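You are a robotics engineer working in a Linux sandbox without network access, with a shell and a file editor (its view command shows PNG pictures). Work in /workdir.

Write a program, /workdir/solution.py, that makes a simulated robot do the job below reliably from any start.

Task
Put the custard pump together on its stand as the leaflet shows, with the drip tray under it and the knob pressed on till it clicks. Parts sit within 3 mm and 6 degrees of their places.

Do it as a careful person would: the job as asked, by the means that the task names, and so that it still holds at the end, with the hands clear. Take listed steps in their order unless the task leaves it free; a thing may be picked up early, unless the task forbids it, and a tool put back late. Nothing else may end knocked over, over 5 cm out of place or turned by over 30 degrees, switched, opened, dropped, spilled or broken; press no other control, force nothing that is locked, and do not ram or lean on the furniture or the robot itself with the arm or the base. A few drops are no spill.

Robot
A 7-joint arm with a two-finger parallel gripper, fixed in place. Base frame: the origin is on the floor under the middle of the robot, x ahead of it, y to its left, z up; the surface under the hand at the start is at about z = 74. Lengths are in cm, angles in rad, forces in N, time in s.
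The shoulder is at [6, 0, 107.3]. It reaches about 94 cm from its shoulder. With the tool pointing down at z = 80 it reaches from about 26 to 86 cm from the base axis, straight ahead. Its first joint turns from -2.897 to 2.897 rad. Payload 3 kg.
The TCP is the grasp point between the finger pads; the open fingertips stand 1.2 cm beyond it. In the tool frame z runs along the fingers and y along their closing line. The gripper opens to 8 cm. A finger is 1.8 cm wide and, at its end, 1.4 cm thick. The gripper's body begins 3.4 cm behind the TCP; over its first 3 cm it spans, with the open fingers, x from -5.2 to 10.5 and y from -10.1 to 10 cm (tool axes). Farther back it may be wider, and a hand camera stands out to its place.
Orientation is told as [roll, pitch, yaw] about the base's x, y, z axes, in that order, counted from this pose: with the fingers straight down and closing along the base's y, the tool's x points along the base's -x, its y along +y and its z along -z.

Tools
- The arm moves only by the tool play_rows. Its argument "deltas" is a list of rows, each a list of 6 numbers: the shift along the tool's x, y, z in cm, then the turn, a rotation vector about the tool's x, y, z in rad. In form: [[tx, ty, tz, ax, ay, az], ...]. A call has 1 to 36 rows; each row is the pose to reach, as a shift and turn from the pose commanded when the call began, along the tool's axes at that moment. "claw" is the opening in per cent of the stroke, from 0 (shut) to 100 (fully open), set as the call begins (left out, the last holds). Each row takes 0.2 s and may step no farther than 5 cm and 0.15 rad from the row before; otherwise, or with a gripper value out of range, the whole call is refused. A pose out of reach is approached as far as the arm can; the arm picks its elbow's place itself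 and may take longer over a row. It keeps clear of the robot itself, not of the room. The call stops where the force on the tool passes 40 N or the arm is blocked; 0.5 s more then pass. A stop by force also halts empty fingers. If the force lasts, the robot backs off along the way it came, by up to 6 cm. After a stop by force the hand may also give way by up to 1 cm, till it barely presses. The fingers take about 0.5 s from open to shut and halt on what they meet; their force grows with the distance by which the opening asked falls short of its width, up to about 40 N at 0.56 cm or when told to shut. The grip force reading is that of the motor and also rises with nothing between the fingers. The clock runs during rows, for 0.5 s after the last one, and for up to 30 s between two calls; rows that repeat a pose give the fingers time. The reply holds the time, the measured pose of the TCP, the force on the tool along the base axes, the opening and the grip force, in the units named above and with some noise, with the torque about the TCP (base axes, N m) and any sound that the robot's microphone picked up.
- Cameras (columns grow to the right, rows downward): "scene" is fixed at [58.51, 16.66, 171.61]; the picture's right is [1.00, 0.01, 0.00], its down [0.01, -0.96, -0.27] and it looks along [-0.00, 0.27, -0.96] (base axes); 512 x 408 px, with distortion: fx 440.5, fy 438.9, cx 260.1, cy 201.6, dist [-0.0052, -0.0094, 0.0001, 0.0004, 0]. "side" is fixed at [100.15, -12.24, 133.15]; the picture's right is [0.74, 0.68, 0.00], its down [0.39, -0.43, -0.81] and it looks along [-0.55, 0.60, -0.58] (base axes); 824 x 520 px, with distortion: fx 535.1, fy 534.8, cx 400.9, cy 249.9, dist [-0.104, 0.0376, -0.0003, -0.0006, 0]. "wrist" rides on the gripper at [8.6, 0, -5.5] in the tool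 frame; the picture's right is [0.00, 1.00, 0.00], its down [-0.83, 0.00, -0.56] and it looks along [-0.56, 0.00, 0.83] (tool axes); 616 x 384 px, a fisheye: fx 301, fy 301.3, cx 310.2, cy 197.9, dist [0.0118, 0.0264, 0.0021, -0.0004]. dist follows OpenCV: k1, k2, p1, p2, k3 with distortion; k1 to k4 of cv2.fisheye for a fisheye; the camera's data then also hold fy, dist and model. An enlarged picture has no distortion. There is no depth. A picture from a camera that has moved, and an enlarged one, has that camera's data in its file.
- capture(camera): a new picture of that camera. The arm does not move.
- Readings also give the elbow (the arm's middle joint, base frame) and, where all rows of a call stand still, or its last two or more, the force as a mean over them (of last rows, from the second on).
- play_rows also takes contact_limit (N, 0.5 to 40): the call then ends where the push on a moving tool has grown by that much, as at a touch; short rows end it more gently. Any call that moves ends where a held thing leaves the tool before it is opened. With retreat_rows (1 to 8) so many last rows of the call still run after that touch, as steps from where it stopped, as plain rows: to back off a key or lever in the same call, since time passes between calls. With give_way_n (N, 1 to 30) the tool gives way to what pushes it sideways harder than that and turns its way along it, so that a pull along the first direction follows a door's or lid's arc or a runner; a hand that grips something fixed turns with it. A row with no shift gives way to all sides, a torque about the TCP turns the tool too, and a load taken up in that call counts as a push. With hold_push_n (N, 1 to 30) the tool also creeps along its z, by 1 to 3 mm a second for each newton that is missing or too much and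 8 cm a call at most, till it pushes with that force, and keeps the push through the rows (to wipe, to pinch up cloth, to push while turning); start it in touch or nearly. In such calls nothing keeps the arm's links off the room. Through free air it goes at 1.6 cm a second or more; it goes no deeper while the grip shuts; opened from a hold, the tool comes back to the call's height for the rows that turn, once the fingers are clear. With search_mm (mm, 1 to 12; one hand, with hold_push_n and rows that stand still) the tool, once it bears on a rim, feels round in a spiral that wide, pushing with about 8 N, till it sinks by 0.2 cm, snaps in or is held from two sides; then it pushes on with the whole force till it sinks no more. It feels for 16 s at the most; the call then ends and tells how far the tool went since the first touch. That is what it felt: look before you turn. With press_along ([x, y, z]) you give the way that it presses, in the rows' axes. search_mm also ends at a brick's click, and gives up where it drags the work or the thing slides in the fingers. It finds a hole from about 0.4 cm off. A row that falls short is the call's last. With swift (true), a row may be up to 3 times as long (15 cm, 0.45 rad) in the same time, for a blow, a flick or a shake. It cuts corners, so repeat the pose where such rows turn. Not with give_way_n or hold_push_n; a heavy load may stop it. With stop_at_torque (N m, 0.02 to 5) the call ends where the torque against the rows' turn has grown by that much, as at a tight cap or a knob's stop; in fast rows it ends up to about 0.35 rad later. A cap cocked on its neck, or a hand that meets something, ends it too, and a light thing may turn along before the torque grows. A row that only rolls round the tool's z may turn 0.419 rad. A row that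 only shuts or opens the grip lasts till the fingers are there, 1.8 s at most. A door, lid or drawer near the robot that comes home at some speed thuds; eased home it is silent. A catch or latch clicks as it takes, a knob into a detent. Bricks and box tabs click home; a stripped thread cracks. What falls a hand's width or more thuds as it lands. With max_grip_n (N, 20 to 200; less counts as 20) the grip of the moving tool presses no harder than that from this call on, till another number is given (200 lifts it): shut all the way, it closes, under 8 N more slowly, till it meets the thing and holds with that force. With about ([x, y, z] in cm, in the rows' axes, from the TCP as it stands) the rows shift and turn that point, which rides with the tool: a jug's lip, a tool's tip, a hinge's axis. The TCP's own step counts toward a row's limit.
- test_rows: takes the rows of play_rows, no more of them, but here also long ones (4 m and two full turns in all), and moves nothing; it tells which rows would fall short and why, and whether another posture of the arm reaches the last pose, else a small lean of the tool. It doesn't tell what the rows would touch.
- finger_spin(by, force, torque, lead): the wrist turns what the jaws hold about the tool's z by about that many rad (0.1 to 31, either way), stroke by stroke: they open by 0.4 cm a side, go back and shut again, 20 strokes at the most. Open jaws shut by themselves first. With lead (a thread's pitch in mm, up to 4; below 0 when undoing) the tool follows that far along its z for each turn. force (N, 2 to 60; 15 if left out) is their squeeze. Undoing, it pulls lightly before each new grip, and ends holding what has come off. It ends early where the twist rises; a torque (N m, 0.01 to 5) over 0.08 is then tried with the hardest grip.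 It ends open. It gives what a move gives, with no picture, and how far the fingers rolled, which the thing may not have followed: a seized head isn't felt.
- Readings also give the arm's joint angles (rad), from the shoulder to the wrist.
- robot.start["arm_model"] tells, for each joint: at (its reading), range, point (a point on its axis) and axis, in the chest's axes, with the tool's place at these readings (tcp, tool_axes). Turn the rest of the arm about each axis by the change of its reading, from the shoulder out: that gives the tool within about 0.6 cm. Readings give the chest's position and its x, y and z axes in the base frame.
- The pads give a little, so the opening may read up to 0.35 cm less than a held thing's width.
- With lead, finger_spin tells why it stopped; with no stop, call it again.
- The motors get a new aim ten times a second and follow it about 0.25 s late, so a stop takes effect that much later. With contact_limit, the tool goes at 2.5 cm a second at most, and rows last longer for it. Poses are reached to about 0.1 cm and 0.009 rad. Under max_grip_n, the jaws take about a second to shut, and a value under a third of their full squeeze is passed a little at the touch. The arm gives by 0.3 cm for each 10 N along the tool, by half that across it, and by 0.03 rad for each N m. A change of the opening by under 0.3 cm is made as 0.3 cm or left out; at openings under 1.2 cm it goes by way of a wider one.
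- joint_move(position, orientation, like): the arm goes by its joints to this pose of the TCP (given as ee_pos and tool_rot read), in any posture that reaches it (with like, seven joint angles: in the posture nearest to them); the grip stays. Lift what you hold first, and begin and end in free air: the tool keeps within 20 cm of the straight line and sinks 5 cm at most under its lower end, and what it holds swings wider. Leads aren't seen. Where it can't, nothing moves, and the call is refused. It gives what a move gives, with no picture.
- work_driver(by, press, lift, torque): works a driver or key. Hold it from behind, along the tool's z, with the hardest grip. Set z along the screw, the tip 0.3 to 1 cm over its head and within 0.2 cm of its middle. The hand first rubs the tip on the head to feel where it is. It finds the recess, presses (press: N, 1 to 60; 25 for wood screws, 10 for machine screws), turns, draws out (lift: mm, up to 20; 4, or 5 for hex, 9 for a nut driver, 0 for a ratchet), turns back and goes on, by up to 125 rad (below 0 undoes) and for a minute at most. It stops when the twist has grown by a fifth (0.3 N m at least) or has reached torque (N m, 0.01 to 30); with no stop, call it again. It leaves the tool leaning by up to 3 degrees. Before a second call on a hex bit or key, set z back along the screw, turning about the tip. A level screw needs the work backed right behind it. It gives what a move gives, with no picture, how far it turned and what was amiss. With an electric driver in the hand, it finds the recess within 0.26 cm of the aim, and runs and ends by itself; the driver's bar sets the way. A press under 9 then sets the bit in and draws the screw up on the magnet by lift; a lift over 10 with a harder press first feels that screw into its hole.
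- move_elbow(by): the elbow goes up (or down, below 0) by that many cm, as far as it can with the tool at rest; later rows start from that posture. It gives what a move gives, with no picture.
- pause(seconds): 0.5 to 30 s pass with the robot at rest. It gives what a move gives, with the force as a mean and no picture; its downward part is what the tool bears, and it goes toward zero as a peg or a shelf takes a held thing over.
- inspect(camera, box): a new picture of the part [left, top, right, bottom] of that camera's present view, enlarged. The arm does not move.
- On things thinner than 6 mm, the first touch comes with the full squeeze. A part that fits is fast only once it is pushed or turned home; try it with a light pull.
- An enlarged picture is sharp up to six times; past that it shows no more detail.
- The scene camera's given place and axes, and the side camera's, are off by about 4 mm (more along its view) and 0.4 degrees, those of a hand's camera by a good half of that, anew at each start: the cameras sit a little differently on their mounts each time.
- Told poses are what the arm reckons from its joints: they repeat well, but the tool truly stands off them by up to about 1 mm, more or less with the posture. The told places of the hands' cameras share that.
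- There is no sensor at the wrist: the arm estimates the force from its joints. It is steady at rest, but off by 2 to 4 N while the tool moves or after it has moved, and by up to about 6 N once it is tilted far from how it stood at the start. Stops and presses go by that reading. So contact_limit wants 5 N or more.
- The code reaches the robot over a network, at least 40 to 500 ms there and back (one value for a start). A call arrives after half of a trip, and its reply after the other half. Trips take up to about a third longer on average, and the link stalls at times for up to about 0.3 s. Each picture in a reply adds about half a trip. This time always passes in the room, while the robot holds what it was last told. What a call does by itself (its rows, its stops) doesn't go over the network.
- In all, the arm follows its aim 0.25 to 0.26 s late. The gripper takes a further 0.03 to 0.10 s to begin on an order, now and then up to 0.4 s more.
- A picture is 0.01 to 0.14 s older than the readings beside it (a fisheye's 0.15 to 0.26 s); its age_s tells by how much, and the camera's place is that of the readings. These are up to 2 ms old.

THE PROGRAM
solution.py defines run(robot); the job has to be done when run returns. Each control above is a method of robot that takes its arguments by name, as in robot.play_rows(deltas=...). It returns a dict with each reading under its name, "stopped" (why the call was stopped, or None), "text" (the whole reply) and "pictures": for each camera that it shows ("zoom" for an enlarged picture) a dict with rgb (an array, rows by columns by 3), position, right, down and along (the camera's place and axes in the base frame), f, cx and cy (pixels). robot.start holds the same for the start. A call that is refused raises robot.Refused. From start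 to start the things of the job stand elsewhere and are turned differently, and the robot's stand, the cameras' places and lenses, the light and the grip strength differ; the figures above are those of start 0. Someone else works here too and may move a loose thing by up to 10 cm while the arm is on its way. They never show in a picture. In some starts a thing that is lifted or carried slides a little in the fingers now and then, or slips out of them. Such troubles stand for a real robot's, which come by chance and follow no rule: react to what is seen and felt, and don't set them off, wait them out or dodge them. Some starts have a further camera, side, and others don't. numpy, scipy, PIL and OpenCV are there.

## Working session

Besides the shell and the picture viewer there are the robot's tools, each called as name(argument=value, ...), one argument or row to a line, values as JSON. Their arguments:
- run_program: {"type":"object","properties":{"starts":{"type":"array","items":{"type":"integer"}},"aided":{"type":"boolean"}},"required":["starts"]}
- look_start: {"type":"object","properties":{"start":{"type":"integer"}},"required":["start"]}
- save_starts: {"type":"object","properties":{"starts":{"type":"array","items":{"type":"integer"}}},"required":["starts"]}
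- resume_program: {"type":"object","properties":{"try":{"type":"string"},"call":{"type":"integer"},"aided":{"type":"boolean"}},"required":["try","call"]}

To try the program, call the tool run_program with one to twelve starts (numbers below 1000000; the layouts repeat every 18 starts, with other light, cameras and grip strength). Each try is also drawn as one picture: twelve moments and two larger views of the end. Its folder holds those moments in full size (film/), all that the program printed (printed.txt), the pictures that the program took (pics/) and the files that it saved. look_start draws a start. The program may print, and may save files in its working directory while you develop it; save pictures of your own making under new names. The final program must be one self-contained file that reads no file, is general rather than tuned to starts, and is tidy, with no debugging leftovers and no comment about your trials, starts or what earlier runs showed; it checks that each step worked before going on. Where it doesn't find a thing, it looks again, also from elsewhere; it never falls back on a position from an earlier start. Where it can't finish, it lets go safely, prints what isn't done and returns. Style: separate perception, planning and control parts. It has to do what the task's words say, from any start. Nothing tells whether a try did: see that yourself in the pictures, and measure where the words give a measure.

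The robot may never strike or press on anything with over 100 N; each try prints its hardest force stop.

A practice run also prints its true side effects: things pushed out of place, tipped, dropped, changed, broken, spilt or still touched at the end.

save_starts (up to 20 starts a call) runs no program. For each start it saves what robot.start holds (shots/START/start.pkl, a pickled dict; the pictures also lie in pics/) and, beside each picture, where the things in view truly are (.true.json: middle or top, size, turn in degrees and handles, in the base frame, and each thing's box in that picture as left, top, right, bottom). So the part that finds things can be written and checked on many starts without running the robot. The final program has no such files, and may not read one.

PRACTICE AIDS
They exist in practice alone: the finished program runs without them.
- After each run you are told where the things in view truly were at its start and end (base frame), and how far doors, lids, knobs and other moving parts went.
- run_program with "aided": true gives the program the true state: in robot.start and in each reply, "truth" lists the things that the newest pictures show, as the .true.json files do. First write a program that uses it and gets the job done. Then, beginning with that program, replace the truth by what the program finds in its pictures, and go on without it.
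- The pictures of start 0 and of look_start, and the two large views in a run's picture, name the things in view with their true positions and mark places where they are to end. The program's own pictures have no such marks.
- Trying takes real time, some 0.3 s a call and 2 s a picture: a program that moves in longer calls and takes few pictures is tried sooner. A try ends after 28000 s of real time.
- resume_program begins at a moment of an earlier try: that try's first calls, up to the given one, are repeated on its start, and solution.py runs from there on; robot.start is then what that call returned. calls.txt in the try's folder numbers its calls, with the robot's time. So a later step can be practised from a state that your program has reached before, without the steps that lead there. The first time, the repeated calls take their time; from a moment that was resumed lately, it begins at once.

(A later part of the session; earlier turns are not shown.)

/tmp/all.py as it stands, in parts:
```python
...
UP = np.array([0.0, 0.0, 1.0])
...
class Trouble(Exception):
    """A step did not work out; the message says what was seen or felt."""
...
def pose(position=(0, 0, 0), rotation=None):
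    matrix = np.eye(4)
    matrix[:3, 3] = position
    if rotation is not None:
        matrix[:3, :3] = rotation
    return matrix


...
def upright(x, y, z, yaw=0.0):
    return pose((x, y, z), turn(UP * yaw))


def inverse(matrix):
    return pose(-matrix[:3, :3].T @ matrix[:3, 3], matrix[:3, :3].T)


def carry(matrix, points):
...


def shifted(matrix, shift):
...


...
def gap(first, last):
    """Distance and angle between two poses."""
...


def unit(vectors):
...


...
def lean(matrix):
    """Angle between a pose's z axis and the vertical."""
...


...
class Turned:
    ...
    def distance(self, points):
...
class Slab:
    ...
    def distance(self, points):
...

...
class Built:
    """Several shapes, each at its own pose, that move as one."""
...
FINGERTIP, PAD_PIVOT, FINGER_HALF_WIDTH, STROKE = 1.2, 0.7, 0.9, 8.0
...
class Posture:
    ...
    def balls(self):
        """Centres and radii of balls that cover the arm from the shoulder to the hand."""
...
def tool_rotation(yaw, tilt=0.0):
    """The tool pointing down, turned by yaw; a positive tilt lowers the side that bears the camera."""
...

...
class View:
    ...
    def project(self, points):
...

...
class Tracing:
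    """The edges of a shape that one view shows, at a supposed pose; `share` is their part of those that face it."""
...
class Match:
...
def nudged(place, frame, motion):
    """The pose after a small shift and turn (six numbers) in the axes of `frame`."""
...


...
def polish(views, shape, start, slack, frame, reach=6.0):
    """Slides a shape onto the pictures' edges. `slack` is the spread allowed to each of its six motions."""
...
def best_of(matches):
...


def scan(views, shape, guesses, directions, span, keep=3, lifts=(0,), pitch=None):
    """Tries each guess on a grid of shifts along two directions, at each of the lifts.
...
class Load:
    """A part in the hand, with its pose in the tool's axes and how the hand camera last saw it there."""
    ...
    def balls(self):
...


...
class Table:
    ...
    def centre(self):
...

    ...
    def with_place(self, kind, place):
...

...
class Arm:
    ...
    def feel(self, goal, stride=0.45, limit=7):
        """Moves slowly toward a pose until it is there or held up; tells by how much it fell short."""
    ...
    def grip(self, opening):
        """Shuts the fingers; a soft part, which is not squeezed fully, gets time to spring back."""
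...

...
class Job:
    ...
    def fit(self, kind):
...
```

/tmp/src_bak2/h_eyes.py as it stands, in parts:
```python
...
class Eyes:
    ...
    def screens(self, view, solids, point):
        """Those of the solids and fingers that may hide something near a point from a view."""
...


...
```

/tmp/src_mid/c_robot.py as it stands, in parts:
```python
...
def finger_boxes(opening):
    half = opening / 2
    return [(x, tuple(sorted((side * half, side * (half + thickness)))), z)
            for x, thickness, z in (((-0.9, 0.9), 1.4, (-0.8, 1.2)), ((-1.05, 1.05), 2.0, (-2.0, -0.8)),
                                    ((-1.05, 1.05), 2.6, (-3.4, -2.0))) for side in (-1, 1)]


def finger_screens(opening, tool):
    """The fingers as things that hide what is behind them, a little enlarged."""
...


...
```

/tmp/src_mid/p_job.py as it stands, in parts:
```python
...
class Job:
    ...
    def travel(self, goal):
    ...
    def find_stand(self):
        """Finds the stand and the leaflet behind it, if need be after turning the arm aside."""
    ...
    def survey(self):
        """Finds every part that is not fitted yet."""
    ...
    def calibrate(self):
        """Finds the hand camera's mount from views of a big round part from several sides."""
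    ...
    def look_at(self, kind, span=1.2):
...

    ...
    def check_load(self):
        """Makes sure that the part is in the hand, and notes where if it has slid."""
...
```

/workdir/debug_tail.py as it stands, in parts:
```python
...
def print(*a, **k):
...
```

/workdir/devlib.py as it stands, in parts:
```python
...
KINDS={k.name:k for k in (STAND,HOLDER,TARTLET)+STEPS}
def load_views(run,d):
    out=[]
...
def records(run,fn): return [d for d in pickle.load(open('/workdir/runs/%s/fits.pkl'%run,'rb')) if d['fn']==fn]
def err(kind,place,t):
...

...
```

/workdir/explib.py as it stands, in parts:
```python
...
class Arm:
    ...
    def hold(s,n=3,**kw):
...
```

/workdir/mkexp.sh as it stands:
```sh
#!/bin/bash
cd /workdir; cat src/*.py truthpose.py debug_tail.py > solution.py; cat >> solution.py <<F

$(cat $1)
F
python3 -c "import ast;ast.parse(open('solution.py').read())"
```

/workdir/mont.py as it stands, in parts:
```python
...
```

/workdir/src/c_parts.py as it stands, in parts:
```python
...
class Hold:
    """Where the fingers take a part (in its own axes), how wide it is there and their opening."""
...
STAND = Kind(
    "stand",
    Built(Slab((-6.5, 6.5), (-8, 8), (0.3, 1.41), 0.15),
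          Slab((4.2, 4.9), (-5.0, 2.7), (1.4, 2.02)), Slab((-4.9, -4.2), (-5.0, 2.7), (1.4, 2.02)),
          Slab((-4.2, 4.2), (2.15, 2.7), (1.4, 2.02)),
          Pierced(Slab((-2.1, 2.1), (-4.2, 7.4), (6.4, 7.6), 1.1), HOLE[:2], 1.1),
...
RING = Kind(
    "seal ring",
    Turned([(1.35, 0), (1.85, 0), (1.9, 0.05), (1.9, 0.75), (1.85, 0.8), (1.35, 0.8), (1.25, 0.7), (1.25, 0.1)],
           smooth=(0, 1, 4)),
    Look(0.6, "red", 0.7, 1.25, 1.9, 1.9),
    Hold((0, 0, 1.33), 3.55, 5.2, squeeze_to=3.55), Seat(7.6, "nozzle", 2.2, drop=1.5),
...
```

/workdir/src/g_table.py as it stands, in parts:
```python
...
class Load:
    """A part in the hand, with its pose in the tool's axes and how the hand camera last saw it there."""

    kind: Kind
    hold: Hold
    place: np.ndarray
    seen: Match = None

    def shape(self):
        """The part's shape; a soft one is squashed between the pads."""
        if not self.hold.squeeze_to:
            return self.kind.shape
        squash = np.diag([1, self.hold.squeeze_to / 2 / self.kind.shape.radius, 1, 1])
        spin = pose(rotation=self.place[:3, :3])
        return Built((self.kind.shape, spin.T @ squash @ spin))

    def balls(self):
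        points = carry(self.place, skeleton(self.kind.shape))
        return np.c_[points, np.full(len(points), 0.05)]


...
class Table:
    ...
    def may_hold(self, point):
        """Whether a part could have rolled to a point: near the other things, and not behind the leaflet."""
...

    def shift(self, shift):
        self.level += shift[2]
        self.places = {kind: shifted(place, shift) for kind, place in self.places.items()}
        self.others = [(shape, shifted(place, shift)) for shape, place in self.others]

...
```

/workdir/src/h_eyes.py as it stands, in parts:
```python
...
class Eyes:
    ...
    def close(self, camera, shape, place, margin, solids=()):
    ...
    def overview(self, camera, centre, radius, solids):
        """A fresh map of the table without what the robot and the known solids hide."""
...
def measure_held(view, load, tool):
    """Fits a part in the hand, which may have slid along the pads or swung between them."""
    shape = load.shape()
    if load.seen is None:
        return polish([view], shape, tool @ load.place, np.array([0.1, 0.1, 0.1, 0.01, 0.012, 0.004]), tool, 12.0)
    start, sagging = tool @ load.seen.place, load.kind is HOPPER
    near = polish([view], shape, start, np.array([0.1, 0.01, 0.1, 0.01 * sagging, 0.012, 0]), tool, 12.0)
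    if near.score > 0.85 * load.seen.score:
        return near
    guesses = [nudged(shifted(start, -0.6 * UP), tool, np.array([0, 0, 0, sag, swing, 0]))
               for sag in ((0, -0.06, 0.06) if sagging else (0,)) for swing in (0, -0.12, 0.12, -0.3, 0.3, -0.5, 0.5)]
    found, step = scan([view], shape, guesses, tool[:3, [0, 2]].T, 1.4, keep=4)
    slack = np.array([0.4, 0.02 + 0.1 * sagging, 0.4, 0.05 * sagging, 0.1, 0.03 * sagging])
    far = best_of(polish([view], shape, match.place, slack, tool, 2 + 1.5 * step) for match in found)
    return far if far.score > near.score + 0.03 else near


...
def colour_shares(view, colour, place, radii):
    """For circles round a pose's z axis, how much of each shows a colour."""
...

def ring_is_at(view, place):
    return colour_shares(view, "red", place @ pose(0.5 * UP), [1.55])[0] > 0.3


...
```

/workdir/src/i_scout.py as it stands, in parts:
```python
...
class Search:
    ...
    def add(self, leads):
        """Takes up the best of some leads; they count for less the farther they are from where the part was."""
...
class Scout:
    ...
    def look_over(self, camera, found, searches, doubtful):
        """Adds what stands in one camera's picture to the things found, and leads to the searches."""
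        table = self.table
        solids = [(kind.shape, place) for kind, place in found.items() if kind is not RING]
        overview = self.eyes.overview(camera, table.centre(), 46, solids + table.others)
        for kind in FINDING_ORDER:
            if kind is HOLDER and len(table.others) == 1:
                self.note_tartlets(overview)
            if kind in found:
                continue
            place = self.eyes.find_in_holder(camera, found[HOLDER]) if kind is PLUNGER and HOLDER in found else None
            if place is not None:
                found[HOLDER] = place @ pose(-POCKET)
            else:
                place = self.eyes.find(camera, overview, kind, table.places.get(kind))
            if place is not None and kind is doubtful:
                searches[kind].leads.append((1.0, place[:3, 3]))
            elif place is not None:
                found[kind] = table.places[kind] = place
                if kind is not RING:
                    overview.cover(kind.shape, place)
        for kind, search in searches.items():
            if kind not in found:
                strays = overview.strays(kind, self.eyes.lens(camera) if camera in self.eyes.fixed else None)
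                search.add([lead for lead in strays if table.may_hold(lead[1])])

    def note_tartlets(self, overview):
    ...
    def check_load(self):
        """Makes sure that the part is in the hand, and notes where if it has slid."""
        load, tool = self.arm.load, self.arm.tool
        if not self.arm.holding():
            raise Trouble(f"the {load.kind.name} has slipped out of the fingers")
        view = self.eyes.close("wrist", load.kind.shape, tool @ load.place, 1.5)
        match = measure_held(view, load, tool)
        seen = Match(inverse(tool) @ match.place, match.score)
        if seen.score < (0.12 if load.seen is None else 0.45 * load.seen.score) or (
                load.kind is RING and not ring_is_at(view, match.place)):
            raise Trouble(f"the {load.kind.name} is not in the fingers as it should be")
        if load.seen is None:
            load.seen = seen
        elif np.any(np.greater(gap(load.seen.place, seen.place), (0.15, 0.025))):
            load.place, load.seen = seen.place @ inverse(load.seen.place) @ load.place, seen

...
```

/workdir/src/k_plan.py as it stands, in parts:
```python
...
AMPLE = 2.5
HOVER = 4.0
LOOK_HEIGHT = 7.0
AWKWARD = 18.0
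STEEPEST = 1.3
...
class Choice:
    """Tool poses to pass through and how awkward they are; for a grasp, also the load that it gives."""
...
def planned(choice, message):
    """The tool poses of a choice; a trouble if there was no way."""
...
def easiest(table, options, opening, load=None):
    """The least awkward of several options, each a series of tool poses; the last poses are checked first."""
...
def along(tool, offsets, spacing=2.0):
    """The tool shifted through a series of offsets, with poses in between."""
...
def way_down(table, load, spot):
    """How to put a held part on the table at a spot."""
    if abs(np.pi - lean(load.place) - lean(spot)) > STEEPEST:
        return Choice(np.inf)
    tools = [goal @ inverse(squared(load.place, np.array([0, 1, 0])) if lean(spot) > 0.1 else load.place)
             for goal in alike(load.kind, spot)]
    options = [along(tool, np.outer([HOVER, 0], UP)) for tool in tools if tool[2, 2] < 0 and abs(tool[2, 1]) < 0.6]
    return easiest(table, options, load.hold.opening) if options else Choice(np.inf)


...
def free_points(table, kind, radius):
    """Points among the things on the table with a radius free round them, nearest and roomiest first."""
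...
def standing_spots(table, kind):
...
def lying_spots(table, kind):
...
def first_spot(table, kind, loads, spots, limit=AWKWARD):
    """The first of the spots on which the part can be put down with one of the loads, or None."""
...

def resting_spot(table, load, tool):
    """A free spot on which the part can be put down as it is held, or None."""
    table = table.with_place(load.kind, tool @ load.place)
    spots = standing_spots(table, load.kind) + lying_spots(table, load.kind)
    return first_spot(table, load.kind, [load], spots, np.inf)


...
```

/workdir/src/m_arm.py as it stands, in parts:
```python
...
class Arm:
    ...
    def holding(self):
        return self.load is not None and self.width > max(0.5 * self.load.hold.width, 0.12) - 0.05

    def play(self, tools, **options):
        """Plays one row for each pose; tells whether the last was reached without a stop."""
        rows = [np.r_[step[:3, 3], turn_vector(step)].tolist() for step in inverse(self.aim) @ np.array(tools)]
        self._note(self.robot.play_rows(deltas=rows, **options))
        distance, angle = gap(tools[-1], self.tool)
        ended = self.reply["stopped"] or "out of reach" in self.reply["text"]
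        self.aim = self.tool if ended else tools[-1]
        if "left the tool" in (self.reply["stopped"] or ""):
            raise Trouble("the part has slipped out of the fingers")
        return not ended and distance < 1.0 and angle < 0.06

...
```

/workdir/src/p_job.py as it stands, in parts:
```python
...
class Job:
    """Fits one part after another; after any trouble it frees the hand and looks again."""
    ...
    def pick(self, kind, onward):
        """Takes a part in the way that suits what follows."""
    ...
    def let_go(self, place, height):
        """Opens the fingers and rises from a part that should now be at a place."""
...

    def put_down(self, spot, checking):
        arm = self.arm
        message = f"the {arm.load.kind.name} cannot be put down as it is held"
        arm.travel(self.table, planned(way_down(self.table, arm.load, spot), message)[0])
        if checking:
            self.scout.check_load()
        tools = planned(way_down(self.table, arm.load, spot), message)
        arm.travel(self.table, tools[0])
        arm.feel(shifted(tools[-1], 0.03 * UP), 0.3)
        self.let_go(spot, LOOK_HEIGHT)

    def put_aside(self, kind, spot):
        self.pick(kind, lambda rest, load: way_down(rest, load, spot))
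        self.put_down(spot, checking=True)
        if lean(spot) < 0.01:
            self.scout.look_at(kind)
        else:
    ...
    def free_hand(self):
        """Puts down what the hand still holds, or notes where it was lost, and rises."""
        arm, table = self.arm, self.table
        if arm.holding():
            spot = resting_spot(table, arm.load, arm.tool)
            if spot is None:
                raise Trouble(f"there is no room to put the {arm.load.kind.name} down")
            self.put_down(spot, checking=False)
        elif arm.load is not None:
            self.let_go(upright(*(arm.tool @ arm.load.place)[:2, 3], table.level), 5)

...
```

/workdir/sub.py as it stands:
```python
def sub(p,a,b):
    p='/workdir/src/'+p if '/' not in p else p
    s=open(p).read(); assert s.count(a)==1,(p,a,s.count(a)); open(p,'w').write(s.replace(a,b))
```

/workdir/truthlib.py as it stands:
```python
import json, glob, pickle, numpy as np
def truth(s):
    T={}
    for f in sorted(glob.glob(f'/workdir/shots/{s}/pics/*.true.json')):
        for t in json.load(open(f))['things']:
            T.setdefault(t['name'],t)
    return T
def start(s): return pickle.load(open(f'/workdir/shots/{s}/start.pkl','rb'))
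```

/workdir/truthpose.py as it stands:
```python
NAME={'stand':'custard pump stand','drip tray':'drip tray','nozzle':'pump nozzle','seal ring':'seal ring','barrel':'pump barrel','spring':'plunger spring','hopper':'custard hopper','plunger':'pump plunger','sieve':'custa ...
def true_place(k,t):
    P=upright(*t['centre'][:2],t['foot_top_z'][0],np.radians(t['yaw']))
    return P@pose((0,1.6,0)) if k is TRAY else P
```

```bash
cd /workdir && python3 - <<'EOF'
from sub import sub
sub('h_eyes.py','''    guesses = [nudged(shifted(start, -0.6 * UP), tool, np.array([0, 0, 0, sag, swing, 0]))
               for sag in ((0, -0.06, 0.06) if sagging else (0,)) for swing in (0, -0.12, 0.12, -0.3, 0.3, -0.5, 0.5)]
    found, step = scan([view], shape, guesses, tool[:3, [0, 2]].T, 1.4, keep=4)
    slack = np.array([0.4, 0.02 + 0.1 * sagging, 0.4, 0.05 * sagging, 0.1, 0.03 * sagging])
    far = best_of(polish([view], shape, match.place, slack, tool, 2 + 1.5 * step) for match in found)
    return far if far.score > near.score + 0.03 else near
''','''    pads = tool @ pose(PAD_PIVOT * UP)
    swung = [nudged(start, pads, np.array([0, 0, 0, sag, swing, 0])) for sag in ((0, -0.06, 0.06) if sagging else (0,))
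             for swing in (0, -0.07, 0.07, -0.15, 0.15, -0.3, 0.3, -0.5, 0.5)]
    slid, _ = scan([view], shape, [shifted(place, -0.5 * UP) for place in swung], tool[:3, [0, 2]].T, 1.0, keep=5)
    slack = np.array([0.3, 0.02 + 0.1 * sagging, 0.3, 0.05 * sagging, 0.05, 0.03 * sagging])
    fits = [polish([view], shape, place, slack, pads, 10.0) for place in swung[:5] + [match.place for match in slid]]
    shown = Tracing(view, shape, start).share + 1e-6
    far = best_of(Match(fit.place, fit.score * min(1.25 * Tracing(view, shape, fit.place).share / shown, 1)) for fit in fits)
    return far if far.score > near.score + 0.04 else near
''')
EOF
cat > test_held.py <<'EOF'
exec(open('/workdir/devlib.py').read())
for run in sorted(d.split('/')[-2] for d in glob.glob('/workdir/runs/02[1-9]*/fits.pkl')+glob.glob('/workdir/runs/0[3-9]*/fits.pkl')):
    for d in records(run,'held'):
        if d['e']==0 or d['score']>0.85*d['e'] and gap(d['out'],d['tool']@d['ref'])[0]<0.15: continue
        kind=KINDS[d['kind']]; view=load_views(run,d)[0]
        load=Load(kind,kind.hold,d['place'],Match(d['ref'],d['e'])); t0=time.time()
        m=measure_held(view,load,d['tool']); t=d['truth']
        print(run,d['views'][0]['n'],kind.name,'old %.2f new %.2f'%(d['score']/d['e'],m.score/d['e']),'slid',(inverse(d['tool'])@m.place-d['ref'])[:3,3],'tilt %.1f'%np.degrees(lean(m.place)),*((err(kind,m.place,t),t['tilt']) if t else ()),'%.1fs'%(time.time()-t0))
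EOF
python3 test_held.py
```

```text
021_start1 88 seal ring old 0.42 new 0.22 slid [-0.74  0.    0.76] tilt 33.1 [-4.53  8.42 11.48] 51 0.9s
021_start17 107 seal ring old 0.84 new 0.84 slid [ 0.02 -0.    0.16] tilt 0.8 [-0.05  0.    0.15] 0 0.9s
021_start17 226 lid old 0.63 new 0.65 slid [-0.03 -0.01  0.04] tilt 0.1 [ 0.04  0.12 -0.06] 0 0.7s
021_start2 68 drip tray old 0.74 new 0.74 slid [ 0.07  0.   -0.02] tilt 0.3 [ 0.03 -0.02 -0.09] 0 3.7s
021_start2 108 seal ring old 0.83 new 0.82 slid [ 0.07 -0.01  0.01] tilt 0.7 [-0.15 -0.15  0.06] 0 0.9s
021_start2 206 sieve old 0.83 new 0.82 slid [ 0.01 -0.01 -0.01] tilt 0.4 [-0.01  0.02 -0.08] 0 1.0s
021_start2 225 lid old 0.73 new 0.72 slid [-0.01  0.01 -0.02] tilt 0.6 [ 0.03 -0.02  0.03] 1 0.8s
022_start5 231 drip tray old 0.69 new 0.87 slid [0.25 0.02 1.28] tilt 3.2 [0.   0.03 0.05] 3 3.1s
023_start10 88 seal ring old 0.89 new 0.89 slid [-0.04  0.01  0.15] tilt 0.5 [-0.11 -0.02  0.1 ] 0 0.1s
023_start10 128 spring old 0.77 new 0.99 slid [ 0.26 -0.01 -0.12] tilt 0.5 [-0.3  -0.07  0.13] 0 0.8s
023_start10 206 lid old 0.67 new 0.67 slid [-0.01  0.   -0.02] tilt 0.0 [-0.   -0.02 -0.03] 0 0.8s
023_start11 46 drip tray old 0.90 new 0.90 slid [-0.1  -0.    0.13] tilt 0.9 [ 0.04 -0.01 -0.2 ] 0 0.2s
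023_start11 61 drip tray old 0.83 new 0.96 slid [ 0.7  -0.    3.25] tilt 25.9 [ 0.48  0.36 -2.76] 0 3.3s
023_start11 104 seal ring old 0.94 new 0.94 slid [-0.   -0.02  0.44] tilt 0.3 [ 0.  -0.1  0.1] 0 0.8s
023_start11 209 sieve old 0.81 new 0.81 slid [-0.02  0.    0.01] tilt 0.1 [ 0.15 -0.07  0.04] 0 0.9s
023_start11 228 lid old 0.69 new 0.69 slid [-0.01  0.01  0.01] tilt 0.3 [ 0.08 -0.09  0.01] 0 0.7s
023_start12 51 drip tray old 0.79 new 0.79 slid [ 0.04  0.03 -0.04] tilt 0.2 [ 0.    0.01 -0.05] 0 0.9s
023_start12 105 seal ring old 0.28 new 0.10 slid [-0.74  0.    0.91] tilt 29.4 [-2.63  4.19 10.37] 149 0.8s
023_start13 215 sieve old 0.84 new 0.84 slid [-0.04  0.01  0.02] tilt 0.6 [ 0.07 -0.06 -0.07] 0 0.9s
023_start13 235 lid old 0.81 new 0.81 slid [-0.01 -0.01 -0.01] tilt 0.7 [ 0.05 -0.05 -0.14] 1 0.7s
023_start14 48 drip tray old 1.10 new 1.10 slid [-0.06 -0.    0.17] tilt 0.2 [-0.04  0.06 -0.12] 1 0.2s
023_start14 163 seal ring old 0.87 new 0.87 slid [-0.08 -0.01  0.14] tilt 0.5 [-0.02 -0.05  0.03] 0 0.1s
023_start14 201 spring old 0.82 new 0.82 slid [ 0.03 -0.   -0.02] tilt 0.5 [-0.07 -0.09  0.  ] 0 0.9s
023_start14 280 lid old 0.66 new 0.66 slid [-0.02 -0.01  0.03] tilt 0.3 [-0.05 -0.02 -0.05] 0 0.7s
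023_start15 130 seal ring old 0.88 new 0.88 slid [0.06 0.02 0.45] tilt 1.1 [-0.1   0.09  0.1 ] 0 0.8s
023_start15 187 hopper old 0.82 new 0.82 slid [0.03 0.02 0.01] tilt 0.3 [ 0.01  0.07 -0.03] 0 0.8s
023_start15 227 sieve old 0.84 new 0.84 slid [0.01 0.01 0.02] tilt 0.5 [0.11 0.04 0.06] 0 0.9s
023_start15 247 lid old 0.74 new 0.74 slid [ 0.05  0.02 -0.02] tilt 0.3 [0.04 0.04 0.02] 0 0.8s
023_start16 86 seal ring old 0.88 new 0.88 slid [-0.12  0.01  0.32] tilt 0.6 [-0.02 -0.02  0.01] 0 0.9s
023_start16 232 lid old 0.81 new 0.81 slid [-0.01  0.01  0.03] tilt 0.1 [-0.01 -0.02 -0.  ] 0 0.9s
023_start8 186 sieve old 0.80 new 0.80 slid [ 0.02  0.01 -0.01] tilt 0.3 [ 0.01 -0.04 -0.11] 0 1.0s
023_start8 206 lid old 0.77 new 0.77 slid [ 0.04 -0.01  0.  ] tilt 0.6 [-0.03 -0.03 -0.13] 0 0.8s
023_start9 65 drip tray old 0.55 new 0.75 slid [ 0.08 -0.01  0.5 ] tilt 3.9 [-0.07  0.06 -0.06] 5 3.9s
```

```bash
cd /workdir && cat > /tmp/fing.py <<'EOF'
exec(open('/workdir/devlib.py').read())
ims=[]
for run,n,w in (('023_start9',62,1.33),('023_start12',105,3.51)):
    d=[d for d in records(run,'held') if d['views'][0]['n']==n][0]; view=load_views(run,d)[0]; im=cv2.convertScaleAbs(view.rgb[:,:,::-1],alpha=1.6).copy()
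    half=w/2
    for x,(y0,y1),z in eval(sys.argv[1]):
      for s in (1,):
        c=np.array(list(itertools.product(x,(s*(half+y0),s*(half+y1)),z))); px=np.int32(view.project(carry(d['tool'],c)))
        for i,j in itertools.combinations(range(8),2):
            if bin(i^j).count('1')==1: cv2.line(im,tuple(px[i]),tuple(px[j]),(0,255,0),1)
    ims.append(cv2.resize(im,(640,640)))
cv2.imwrite('/tmp/m.jpg',np.hstack(ims))
EOF
python3 /tmp/fing.py "[((-.9,.9),(0,1.4),(-.8,1.2)),((-1.05,1.05),(0.4,2.0),(-2,-.8)),((-1.05,1.05),(1.1,2.6),(-3.4,-2))]"
```

```text
(no output)
```

View /tmp/m.jpg

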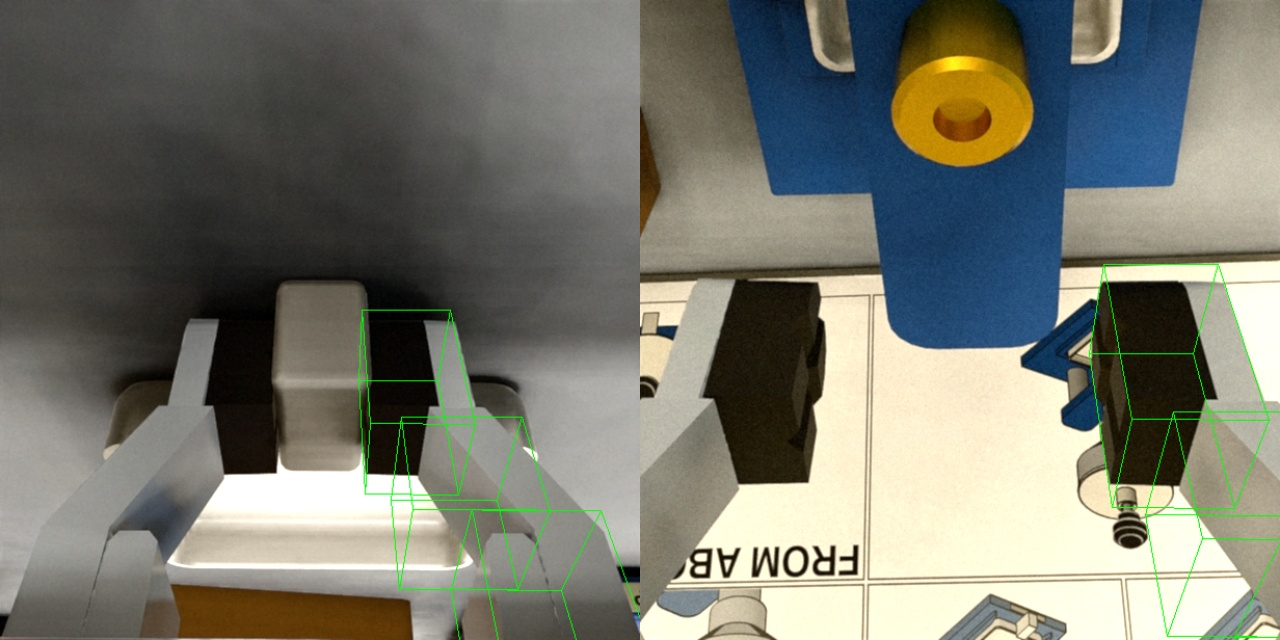

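```bash
cd /workdir && python3 - <<'EOF'
from sub import sub
sub('c_robot.py','''    half = opening / 2
    return [(x, tuple(sorted((side * half, side * (half + thickness)))), z)
            for x, thickness, z in (((-0.9, 0.9), 1.4, (-0.8, 1.2)), ((-1.05, 1.05), 2.0, (-2.0, -0.8)),
                                    ((-1.05, 1.05), 2.6, (-3.4, -2.0))) for side in (-1, 1)]
''','''    boxes = (((-0.9, 0.9), (0.0, 1.4), (-0.8, 1.2)),
             ((-1.05, 1.05), (0.8, 2.2), (-2.0, -0.8)),
             ((-1.05, 1.05), (1.6, 2.8), (-3.4, -2.0)))
    return [(x, sorted(side * (opening / 2 + beyond) for beyond in y), z) for x, y, z in boxes for side in (-1, 1)]
''')
sub('h_eyes.py','''    far = best_of(Match(fit.place, fit.score * min(1.25 * Tracing(view, shape, fit.place).share / shown, 1)) for fit in fits)
    return far if far.score > near.score + 0.04 else near
''','''
    def merit(fit):
        return fit.score * min(1.25 * Tracing(view, shape, fit.place).share / shown, 1) - 0.2 * gap(start, fit.place)[1]

    far = max(fits, key=merit)
    return far if merit(far) > near.score + 0.03 else near
''')
s=open('test_held.py').read()
s=s.replace("        load=Load(","        view.screens=Built(*finger_screens(2*(min(abs(v) for v in view.screens.members[0][0].y)+.1),d['tool']))\n        load=Load(")
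open('test_held.py','w').write(s)
EOF
python3 test_held.py | grep -v "lid\|sieve"
```

```text
(no output)
```

```bash
cd /workdir && sed -i "s/^        view.screens=Built(\*finger_screens(2\*(min(abs(v) for v in view.screens.members\[0\]\[0\].y)+.1),d\['tool'\]))/        view.screens=Built(*finger_screens(2*(min(abs(v) for v in view.screens.members[0][0].y)+.1),d['tool']))/" test_held.py; cat test_held.py; python3 test_held.py 2>&1 | tail -5
```

```text
exec(open('/workdir/devlib.py').read())
for run in sorted(d.split('/')[-2] for d in glob.glob('/workdir/runs/02[1-9]*/fits.pkl')+glob.glob('/workdir/runs/0[3-9]*/fits.pkl')):
    for d in records(run,'held'):
        if d['e']==0 or d['score']>0.85*d['e'] and gap(d['out'],d['tool']@d['ref'])[0]<0.15: continue
        kind=KINDS[d['kind']]; view=load_views(run,d)[0]
        view.screens=Built(*finger_screens(2*(min(abs(v) for v in view.screens.members[0][0].y)+.1),d['tool']))
        load=Load(kind,kind.hold,d['place'],Match(d['ref'],d['e'])); t0=time.time()
        m=measure_held(view,load,d['tool']); t=d['truth']
        print(run,d['views'][0]['n'],kind.name,'old %.2f new %.2f'%(d['score']/d['e'],m.score/d['e']),'slid',(inverse(d['tool'])@m.place-d['ref'])[:3,3],'tilt %.1f'%np.degrees(lean(m.place)),*((err(kind,m.place,t),t['tilt']) if t else ()),'%.1fs'%(time.time()-t0))
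023_start16 86 seal ring old 0.88 new 0.88 slid [-0.11  0.01  0.32] tilt 0.5 [-0.03 -0.02  0.01] 0 0.9s
023_start16 232 lid old 0.81 new 0.81 slid [-0.01  0.01  0.03] tilt 0.1 [-0.01 -0.02 -0.  ] 0 0.8s
023_start8 186 sieve old 0.80 new 0.80 slid [ 0.02  0.01 -0.01] tilt 0.3 [ 0.01 -0.04 -0.11] 0 1.0s
023_start8 206 lid old 0.77 new 0.77 slid [ 0.04 -0.01  0.  ] tilt 0.6 [-0.03 -0.03 -0.13] 0 0.8s
023_start9 65 drip tray old 0.55 new 0.87 slid [-0.14 -0.    0.62] tilt 3.9 [ 0.07  0.26 -0.15] 5 2.9s
```

```bash
cd /workdir && python3 test_held.py | grep  "tray\|spring\|hopper"; grep -n "squeeze_to" src/*.py
```

```text
021_start2 68 drip tray old 0.74 new 0.84 slid [0.04 0.   0.  ] tilt 0.4 [ 0.06  0.   -0.1 ] 0 2.8s
022_start5 231 drip tray old 0.69 new 1.19 slid [-0.84  0.    1.27] tilt 9.0 [0.86 0.87 0.19] 3 3.6s
023_start10 128 spring old 0.77 new 0.99 slid [ 0.26 -0.01 -0.12] tilt 0.5 [-0.3  -0.07  0.13] 0 1.0s
023_start11 46 drip tray old 0.90 new 0.99 slid [-0.11 -0.    0.12] tilt 0.8 [ 0.04 -0.01 -0.2 ] 0 0.2s
023_start11 61 drip tray old 0.83 new 0.95 slid [ 0.01 -0.    0.07] tilt 0.3 [ 0.16  0.06 -0.13] 0 0.2s
023_start12 51 drip tray old 0.79 new 0.79 slid [ 0.04  0.03 -0.04] tilt 0.2 [ 0.    0.01 -0.05] 0 1.1s
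023_start14 48 drip tray old 1.10 new 1.22 slid [-0.02 -0.    0.15] tilt 0.2 [-0.07  0.03 -0.1 ] 1 0.2s
023_start14 201 spring old 0.82 new 0.82 slid [ 0.03 -0.   -0.02] tilt 0.5 [-0.07 -0.09  0.  ] 0 1.0s
023_start15 187 hopper old 0.82 new 0.82 slid [0.03 0.03 0.01] tilt 0.3 [ 0.01  0.07 -0.02] 0 1.0s
023_start9 65 drip tray old 0.55 new 0.87 slid [-0.14 -0.    0.62] tilt 3.9 [ 0.07  0.26 -0.15] 5 3.0s
src/c_parts.py:26:    squeeze_to: float = 0.0
src/c_parts.py:101:    Hold((0, 0, 1.33), 3.55, 5.2, squeeze_to=3.55), Seat(7.6, "nozzle", 2.2, drop=1.5),
src/c_parts.py:102:    Rest((0, 90), 45, "red", 0.4, (Hold((0, 0, 0.6), 3.55, 5.2, squeeze_to=3.55),), reversible=True))
src/g_table.py:18:        if not self.hold.squeeze_to:
src/g_table.py:20:        squash = np.diag([1, self.hold.squeeze_to / 2 / self.kind.shape.radius, 1, 1])
src/p_job.py:36:            arm.grip(hold.squeeze_to)
```

```bash
cd /workdir && python3 - <<'EOF'
from sub import sub
sub('h_eyes.py','''    slack = np.array([0.3, 0.02 + 0.1 * sagging, 0.3, 0.05 * sagging, 0.05, 0.03 * sagging])
    fits = [polish([view], shape, place, slack, pads, 10.0) for place in swung[:5] + [match.place for match in slid]]
    shown = Tracing(view, shape, start).share + 1e-6

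    def merit(fit):
        return fit.score * min(1.25 * Tracing(view, shape, fit.place).share / shown, 1) - 0.2 * gap(start, fit.place)[1]

    far = max(fits, key=merit)
    return far if merit(far) > near.score + 0.03 else near
''','''    slack = np.array([0.08, 0.02 + 0.1 * sagging, 0.08, 0.05 * sagging, 0.05, 0.03 * sagging])
    fits = [polish([view], shape, place, slack, pads, 10.0) for place in swung[:5] + [match.place for match in slid]]
    shown = Tracing(view, shape, start).share + 1e-6

    def merit(fit):
        slide, swing = gap(pads, fit.place @ inverse(start) @ pads)
        return fit.score * min(1.25 * Tracing(view, shape, fit.place).share / shown, 1) - 0.1 * slide - 0.25 * swing

    far = max(fits, key=merit)
    return far if merit(far) > near.score + 0.04 else near
''')
EOF
python3 test_held.py | grep  "tray\|ring \|hopper"
```

```text
021_start1 88 seal ring old 0.42 new 0.01 slid [ 0.01  0.   -0.02] tilt 0.8 [-5.21  7.75 12.32] 51 1.0s
021_start17 107 seal ring old 0.84 new 0.84 slid [ 0.02 -0.    0.16] tilt 0.8 [-0.05  0.    0.15] 0 1.0s
021_start2 68 drip tray old 0.74 new 0.84 slid [0.04 0.   0.  ] tilt 0.4 [ 0.06  0.   -0.1 ] 0 3.3s
021_start2 108 seal ring old 0.83 new 0.82 slid [ 0.07 -0.01  0.01] tilt 0.7 [-0.15 -0.15  0.06] 0 1.0s
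022_start5 231 drip tray old 0.69 new 1.12 slid [-0.21  0.    1.04] tilt 8.9 [0.41 0.42 0.43] 3 3.6s
023_start10 88 seal ring old 0.89 new 0.89 slid [-0.04  0.01  0.15] tilt 0.5 [-0.11 -0.02  0.1 ] 0 0.1s
023_start10 128 spring old 0.77 new 0.77 slid [ 0.01 -0.   -0.02] tilt 0.7 [-0.11  0.05  0.03] 0 1.0s
023_start11 46 drip tray old 0.90 new 0.99 slid [-0.11 -0.    0.12] tilt 0.8 [ 0.04 -0.01 -0.2 ] 0 0.2s
023_start11 61 drip tray old 0.83 new 0.95 slid [ 0.01 -0.    0.07] tilt 0.3 [ 0.16  0.06 -0.13] 0 0.2s
023_start11 104 seal ring old 0.94 new 0.94 slid [-0.01 -0.02  0.45] tilt 0.3 [ 0.01 -0.09  0.09] 0 1.0s
023_start12 51 drip tray old 0.79 new 0.79 slid [ 0.03  0.03 -0.04] tilt 0.2 [ 0.    0.01 -0.05] 0 1.1s
023_start12 105 seal ring old 0.28 new -0.04 slid [ 0.02 -0.   -0.  ] tilt 0.4 [-3.3   3.52 11.33] 149 1.0s
023_start14 48 drip tray old 1.10 new 1.22 slid [-0.02 -0.    0.15] tilt 0.2 [-0.07  0.03 -0.1 ] 1 0.2s
023_start14 163 seal ring old 0.87 new 0.87 slid [-0.08 -0.01  0.14] tilt 0.5 [-0.02 -0.05  0.03] 0 0.1s
023_start14 201 spring old 0.82 new 0.82 slid [ 0.03 -0.   -0.02] tilt 0.5 [-0.07 -0.09  0.  ] 0 1.0s
023_start15 130 seal ring old 0.88 new 0.88 slid [0.04 0.02 0.46] tilt 0.9 [-0.09  0.09  0.09] 0 1.0s
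023_start15 187 hopper old 0.82 new 0.82 slid [0.03 0.03 0.01] tilt 0.3 [ 0.01  0.07 -0.02] 0 1.0s
023_start16 86 seal ring old 0.88 new 0.89 slid [-0.13  0.01  0.33] tilt 0.6 [-0.01 -0.01 -0.  ] 0 1.0s
023_start9 65 drip tray old 0.55 new 0.77 slid [ 0.17 -0.    0.45] tilt 4.0 [-0.13 -0.01 -0.03] 5 3.2s
```

```bash
cd /workdir && python3 - <<'EOF'
from sub import sub
sub('k_plan.py','''    options = [along(tool, np.outer([HOVER, 0], UP)) for tool in tools if tool[2, 2] < 0 and abs(tool[2, 1]) < 0.6]
''','''    options = [along(tool, np.outer([HOVER, SHORT], UP)) for tool in tools if tool[2, 2] < 0 and abs(tool[2, 1]) < 0.6]
''')
sub('k_plan.py','''    """How to put a held part on the table at a spot."""''','''    """How to put a held part on the table at a spot; the last bit of the way is left to be felt."""''')
sub('k_plan.py','''HOVER = 4.0
''','''HOVER = 4.0
SHORT = 0.25
''')
sub('k_plan.py','''def resting_spot(table, load, tool):
    """A free spot on which the part can be put down as it is held, or None."""
    table = table.with_place(load.kind, tool @ load.place)
    spots = standing_spots(table, load.kind) + lying_spots(table, load.kind)
    return first_spot(table, load.kind, [load], spots, np.inf)
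''','''def way_to_rest(table, load, tool):
    """How to put a held part down where there is room: standing or lying if it can be, else as it hangs."""
    kind, held = load.kind, table.with_place(load.kind, tool @ load.place)
    spot = first_spot(held, kind, [load], standing_spots(held, kind) + lying_spots(held, kind), np.inf)
    if spot is not None:
        return way_down(table, load, spot)
    reach = max(load.balls()[:, 2].max(), FINGERTIP) + SHORT
    return easiest(table, [along(pose(point, tool_rotation(yaw)), np.outer([reach + HOVER, reach], UP))
                           for point in free_points(held, kind, 1.0) for yaw in np.arange(12) * np.pi / 6],
                   load.hold.opening, load)
''')
sub('p_job.py','''    def put_down(self, spot, checking):
        arm = self.arm
        message = f"the {arm.load.kind.name} cannot be put down as it is held"
        arm.travel(self.table, planned(way_down(self.table, arm.load, spot), message)[0])
        if checking:
            self.scout.check_load()
        tools = planned(way_down(self.table, arm.load, spot), message)
        arm.travel(self.table, tools[0])
        arm.feel(shifted(tools[-1], 0.03 * UP), 0.3)
        self.let_go(spot, LOOK_HEIGHT)

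    def put_aside(self, kind, spot):
        self.pick(kind, lambda rest, load: way_down(rest, load, spot))
        self.put_down(spot, checking=True)
        if lean(spot) < 0.01:
            self.scout.look_at(kind)''','''    def put_down(self, tools):
        arm = self.arm
        arm.travel(self.table, tools[0])
        arm.feel(shifted(tools[-1], (0.03 - SHORT) * UP), 0.3)
        self.let_go(arm.tool @ arm.load.place, LOOK_HEIGHT)

    def put_aside(self, kind, spot):
        arm, table, message = self.arm, self.table, f"the {kind.name} cannot be put down as it is held"
        self.pick(kind, lambda rest, load: way_down(rest, load, spot))
        arm.travel(table, planned(way_down(table, arm.load, spot), message)[0])
        self.scout.check_load()
        self.put_down(planned(way_down(table, arm.load, spot), message))
        if lean(spot) < 0.01:
            table.places[kind] = spot
            self.scout.look_at(kind)''')
sub('p_job.py','''            spot = resting_spot(table, arm.load, arm.tool)
            if spot is None:
                raise Trouble(f"there is no room to put the {arm.load.kind.name} down")
            self.put_down(spot, checking=False)
''','''            self.put_down(planned(way_to_rest(table, arm.load, arm.tool), "there is no room to put a part down"))
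''')
EOF
cat > exp_ring.py <<'EOF'
def _run(robot):
    job = Job(robot); table = job.table; arm = job.arm
    job.scout.find_stand(); job.scout.survey(); job.scout.calibrate()
    for squeeze in (3.3, 3.1, 2.8):
        object.__setattr__(RING, 'hold', Hold((0, 0, 1.33), squeeze, 5.2, squeeze_to=squeeze))
        try:
            job.pick(RING, lambda rest, load: Choice(0))
            print('RESULT squeeze', squeeze, arm.width, arm.reply['grasp_force'])
            home = arm.aim
            for k in range(2):
                arm.travel(table, pose(table.centre() + 18 * UP, home[:3, :3])); job.scout.check_load()
                arm.travel(table, home)
            job.scout.check_load()
            arm.grip(3.55); arm.load.hold = replace(arm.load.hold, squeeze_to=3.55); job.scout.check_load()
            job.free_hand(); table.places[RING] = upright(*table.places[RING][:2, 3], table.level); job.scout.look_at(RING)
        except Trouble as e:
            print('Looking again', e); job.free_hand(); job.scout.survey(RING)
EOF
./mkexp.sh exp_ring.py
```

```text
(no output)
```

run_program(
  starts=[15,12],
  aided=true,
)

```text
start 15: the program ran to its end; ended at 311 s after 125 calls; force stops 0; side effects: none; picture: runs/024_start15/film.png
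truly, at the start (base frame, cm): custard pump stand middle [68.4, -19.4, 77.8], turned -90.0 degrees; drip tray middle [52.0, -35.5, 74.9], turned -35.0 degrees; pump nozzle middle [79.7, -31.7, 76.4], turned -48.0 degrees; seal ring middle [62.8, -36.4, 74.4], turned 99.0 degrees; pump barrel middle [58.5, -49.0, 76.6], turned -22.0 degrees; plunger spring middle [56.3, -18.3, 75.3], turned 110.0 degrees; custard hopper middle [70.6, -2.3, 77.6], turned 102.0 degrees; pump plunger middle [69.9, -41.9, 80.1], turned -97.0 degrees; custard sieve middle [52.1, 6.5, 75.0], turned -166.0 degrees; hopper lid middle [47.2, -9.1, 75.3], turned 97.0 degrees; plunger knob middle [48.4, -23.2, 75.3], turned 76.0 degrees
truly, at the end (base frame, cm): custard pump stand middle [68.4, -19.4, 77.8], turned -90.0 degrees; drip tray middle [52.0, -35.5, 74.9], turned -35.0 degrees; pump nozzle middle [79.7, -31.7, 76.4], turned -48.0 degrees; seal ring middle [67.9, -19.9, 82.0], turned 101.0 degrees; pump barrel middle [58.5, -49.0, 76.6], turned -22.0 degrees; plunger spring middle [56.3, -18.3, 75.3], turned 110.0 degrees; custard hopper middle [70.6, -2.3, 77.6], turned 102.0 degrees; pump plunger middle [69.9, -41.9, 80.1], turned -97.0 degrees; custard sieve middle [52.1, 6.5, 75.0], turned -166.0 degrees; hopper lid middle [47.2, -9.1, 75.3], turned 97.0 degrees; plunger knob middle [48.4, -23.2, 75.3], turned 76.0 degrees; custard pump leaflet middle [93.0, -25.0, 87.3], turned -91.0 degrees; pump parts holder middle [70.2, -39.2, 75.1], turned -97.0 degrees; tartlet middle [76.1, -58.5, 75.5], turned -120.0 degrees; tartlet middle [67.7, -58.5, 75.5], turned -170.0 degrees; narrow tray middle [63.5, -58.5, 74.4], turned -90.0 degrees
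KeyError: Kind(name='seal ring', shape=<<run_path>.Turned object at 0x7f4361a0d0f0>, look=Look(least=0.6, colour='red', height=0.7, inner=1.25, outer=1.9, rim=1.9, turns=1), hold=Hold(point=(0, 0, 1.33), width=3.1, opening=5.2, squeeze_to=3.1, endwise=False), seat=Seat(height=7.6, onto='nozzle', travel=2.2, drop=1.5), rest=Rest(leans=(0, 90), rights=45, colour='red', anchor=0.4, holds=(Hold(point=(0, 0, 0.6), width=3.55, opening=5.2, squeeze_to=3.55, endwise=False),), reversible=True))

start 12: the program ran to its end; ended at 169 s after 76 calls; force stops 0; side effects: none; picture: runs/024_start12/film.png
truly, at the start (base frame, cm): custard pump stand middle [51.5, 39.1, 77.8], turned -43.0 degrees; drip tray middle [61.1, 18.0, 74.9], turned 132.0 degrees; pump nozzle middle [39.7, 31.9, 76.4], turned 75.0 degrees; seal ring middle [39.9, 31.7, 74.4], turned -125.0 degrees; pump barrel middle [73.7, 24.7, 76.6], turned -90.0 degrees; plunger spring middle [45.4, 22.1, 75.3], turned -99.0 degrees; custard hopper middle [39.1, 47.3, 77.6], turned -52.0 degrees; pump plunger middle [69.8, 31.0, 80.1], turned -46.0 degrees; custard sieve middle [28.2, 55.3, 75.0], turned -44.0 degrees; hopper lid middle [23.8, 39.9, 75.3], turned -144.0 degrees; plunger knob middle [29.9, 31.8, 75.3], turned 59.0 degrees
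truly, at the end (base frame, cm): custard pump stand middle [51.5, 39.1, 77.8], turned -43.0 degrees; drip tray middle [61.1, 18.0, 74.9], turned 132.0 degrees; pump nozzle middle [39.7, 31.9, 76.4], turned 75.0 degrees; seal ring middle [39.9, 31.7, 74.4], turned -125.0 degrees; pump barrel middle [73.7, 24.7, 76.6], turned -90.0 degrees; plunger spring middle [45.4, 22.1, 75.3], turned -99.0 degrees; custard hopper middle [39.1, 47.3, 77.6], turned -52.0 degrees; pump plunger middle [69.8, 31.0, 80.1], turned -46.0 degrees; custard sieve middle [28.2, 55.3, 75.0], turned -44.0 degrees; hopper lid middle [23.8, 39.9, 75.3], turned -144.0 degrees; plunger knob middle [29.9, 31.8, 75.3], turned 59.0 degrees; pump parts holder middle [67.9, 33.1, 75.1], turned -46.0 degrees; custard pump leaflet middle [66.5, 55.8, 87.3], turned -42.0 degrees; tartlet middle [72.7, 4.1, 75.5], turned -175.0 degrees; tartlet middle [66.8, -1.8, 75.5], turned 135.0 degrees; narrow tray middle [75.7, 7.1, 74.4], turned -45.0 degrees
```

```bash
cd /workdir && for s in 15 12; do grep -a "RESULT\|held\|Looking\|claw\|fallen\|resting seal\|MISSING" runs/024_start$s/log.txt | sed 's/err.*//; s/F\[[^]]*\]//' | cut -c1-130; done
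```

```text
  #37 play_[1] {'claw': 65.0} t50 [51.93, 6.2, 85.03]  w5.20/0 q3=0.02 
   resting seal ring 0.52 moved [ 0.16 -0.21 -0.01] 
  #44 play_[6] {'claw': 41.25} t66 [62.88, -36.35, 75.42]  w3.35/2 q3=-0.02 
   held seal ring 0.42/0.00 slid [ 0.12  0.   -0.09] turn [0.07 0.17 0.  ] 
RESULT squeeze 3.3 3.31 2.1
  #47 play_[12]  t72 [68.2, -19.15, 91.98]  w3.26/0 q3=0.01 heard: thud | stopped in row 12: the held thing left the tool; the com
Looking again the part has slipped out of the fingers
  #50 play_[1] {'claw': 65.0} t81 [59.74, -6.35, 75.49]  w5.16/0 q3=0.10 
  #54 play_[1] {'claw': 100.0} t89 [46.13, -12.36, 105.99]  w7.96/0 q3=0.00 
   fallen seal ring -0.00 lead [59.7 -6.3 74.1] 
   fallen seal ring -0.00 lead [ 71.4 -16.8  74. ] 
   fallen seal ring 0.01 lead [ 67.4 -19.2  74. ] 
   fallen seal ring -0.00 lead [ 72.8 -21.6  74. ] 
   fallen seal ring 0.02 lead [ 73.6 -25.8  74. ] 
   fallen seal ring -0.00 lead [ 74.  -18.8  74. ] 
   placed seal ring MISSING
Looking again the seal ring cannot be reached
   fallen seal ring 0.48 lead [40.  31.6 74. ] 
Looking again the seal ring cannot be reached
   fallen seal ring 0.47 lead [39.9 31.7 74. ] 
Looking again the seal ring cannot be reached
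   fallen seal ring 0.47 lead [39.9 31.6 74. ] 
```

```bash
cd /workdir && python3 - <<'EOF'
from sub import sub
sub('g_table.py','''    seen: Match = None

''','''    seen: Match = None
    lost: bool = False

''')
sub('m_arm.py','''        return self.load is not None and self.width > max(0.5 * self.load.hold.width, 0.12) - 0.05
''','''        load = self.load
        return load is not None and not load.lost and self.width > max(0.5 * load.hold.width, 0.12) - 0.05
''')
sub('m_arm.py','''        if "left the tool" in (self.reply["stopped"] or ""):
            raise Trouble("the part has slipped out of the fingers")
''','''        if self.load is not None and "left the tool" in (self.reply["stopped"] or ""):
            self.load.lost = True
            raise Trouble(f"the {self.load.kind.name} has slipped out of the fingers")
''')
sub('i_scout.py','''        if not self.arm.holding():
            raise Trouble(f"the {load.kind.name} has slipped out of the fingers")
        view = self.eyes.close("wrist", load.kind.shape, tool @ load.place, 1.5)
        match = measure_held(view, load, tool)
        seen = Match(inverse(tool) @ match.place, match.score)
        if seen.score < (0.12 if load.seen is None else 0.45 * load.seen.score) or (
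                load.kind is RING and not ring_is_at(view, match.place)):
''','''        view = self.eyes.close("wrist", load.kind.shape, tool @ load.place, 1.5)
        load.lost = load.kind is RING and not ring_is_near(view, tool @ load.place)
        if not self.arm.holding():
            raise Trouble(f"the {load.kind.name} has slipped out of the fingers")
        match = measure_held(view, load, tool)
        seen = Match(inverse(tool) @ match.place, match.score)
        if seen.score < (0.12 if load.seen is None else 0.45 * load.seen.score):
''')
sub('h_eyes.py','''def ring_is_at(view, place):
    return colour_shares(view, "red", place @ pose(0.5 * UP), [1.55])[0] > 0.3
''','''def ring_is_near(view, place):
    return colour_shares(view, "red", place @ pose(0.4 * UP), [0.5, 1.0, 1.5]).max() > 0.15
''')
sub('g_table.py','''    def shift(self, shift):''','''    def landing(self, eye, point):
        """Where the ray from an eye to a point on the table first meets the top of something."""
        ray = point + np.outer(np.arange(30, 0, -0.3), unit(eye - point))
        solids = Built(*((kind.shape, self.places[kind]) for kind in (STAND, *self.fitted)))
        return next(iter(ray[solids.distance(ray) < 0.15]), point)

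    def shift(self, shift):''')
sub('i_scout.py','''                search.add([lead for lead in strays if table.may_hold(lead[1])])
''','''                search.add([(likeness, table.landing(overview.view.eye, point + stray_height(kind) * UP, stray_height(kind)))
                            for likeness, point in strays if table.may_hold(point)])
''')
EOF
grep -n "def strays" -A16 src/f_find.py | head -20
```

```text
91:    def strays(self, kind, earlier=None):
92-        """Patches that have the kind's colour and size, however it lies, as (likeness, point).
93-
94-        What an earlier view showed too, or lies on a known thing, counts for less.
95-        """
96-        patch = self.colours[kind.rest.colour] * (0.35 + 0.65 * self.open)
97-        if earlier is not None:
98-            change = np.abs(self.view.softened(1.0) / (earlier.softened(1.0) + 8) - 0.95).max(axis=2)
99-            patch = patch * ramp(cv2.dilate(change, np.ones((3, 3), np.uint8)), 0.12, 0.3)
100-        radius = min(kind.look.outer + 0.3, 4.5)
101-        pixels = self.view.project(self.grid + min(radius, 2.5) * UP)
102-        patch = sample(patch, pixels) * self.view.shows(pixels)
103-        score = (cv2.filter2D(patch, -1, self._disc(0, radius)[0])
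104-                 - cv2.filter2D(patch, -1, self._disc(radius + 1.5, radius + 3)[0]))
105-        return self._peaks(score, 0.08, radius + 1.5)
106-
107-    def find(self, kind, count=3):
```

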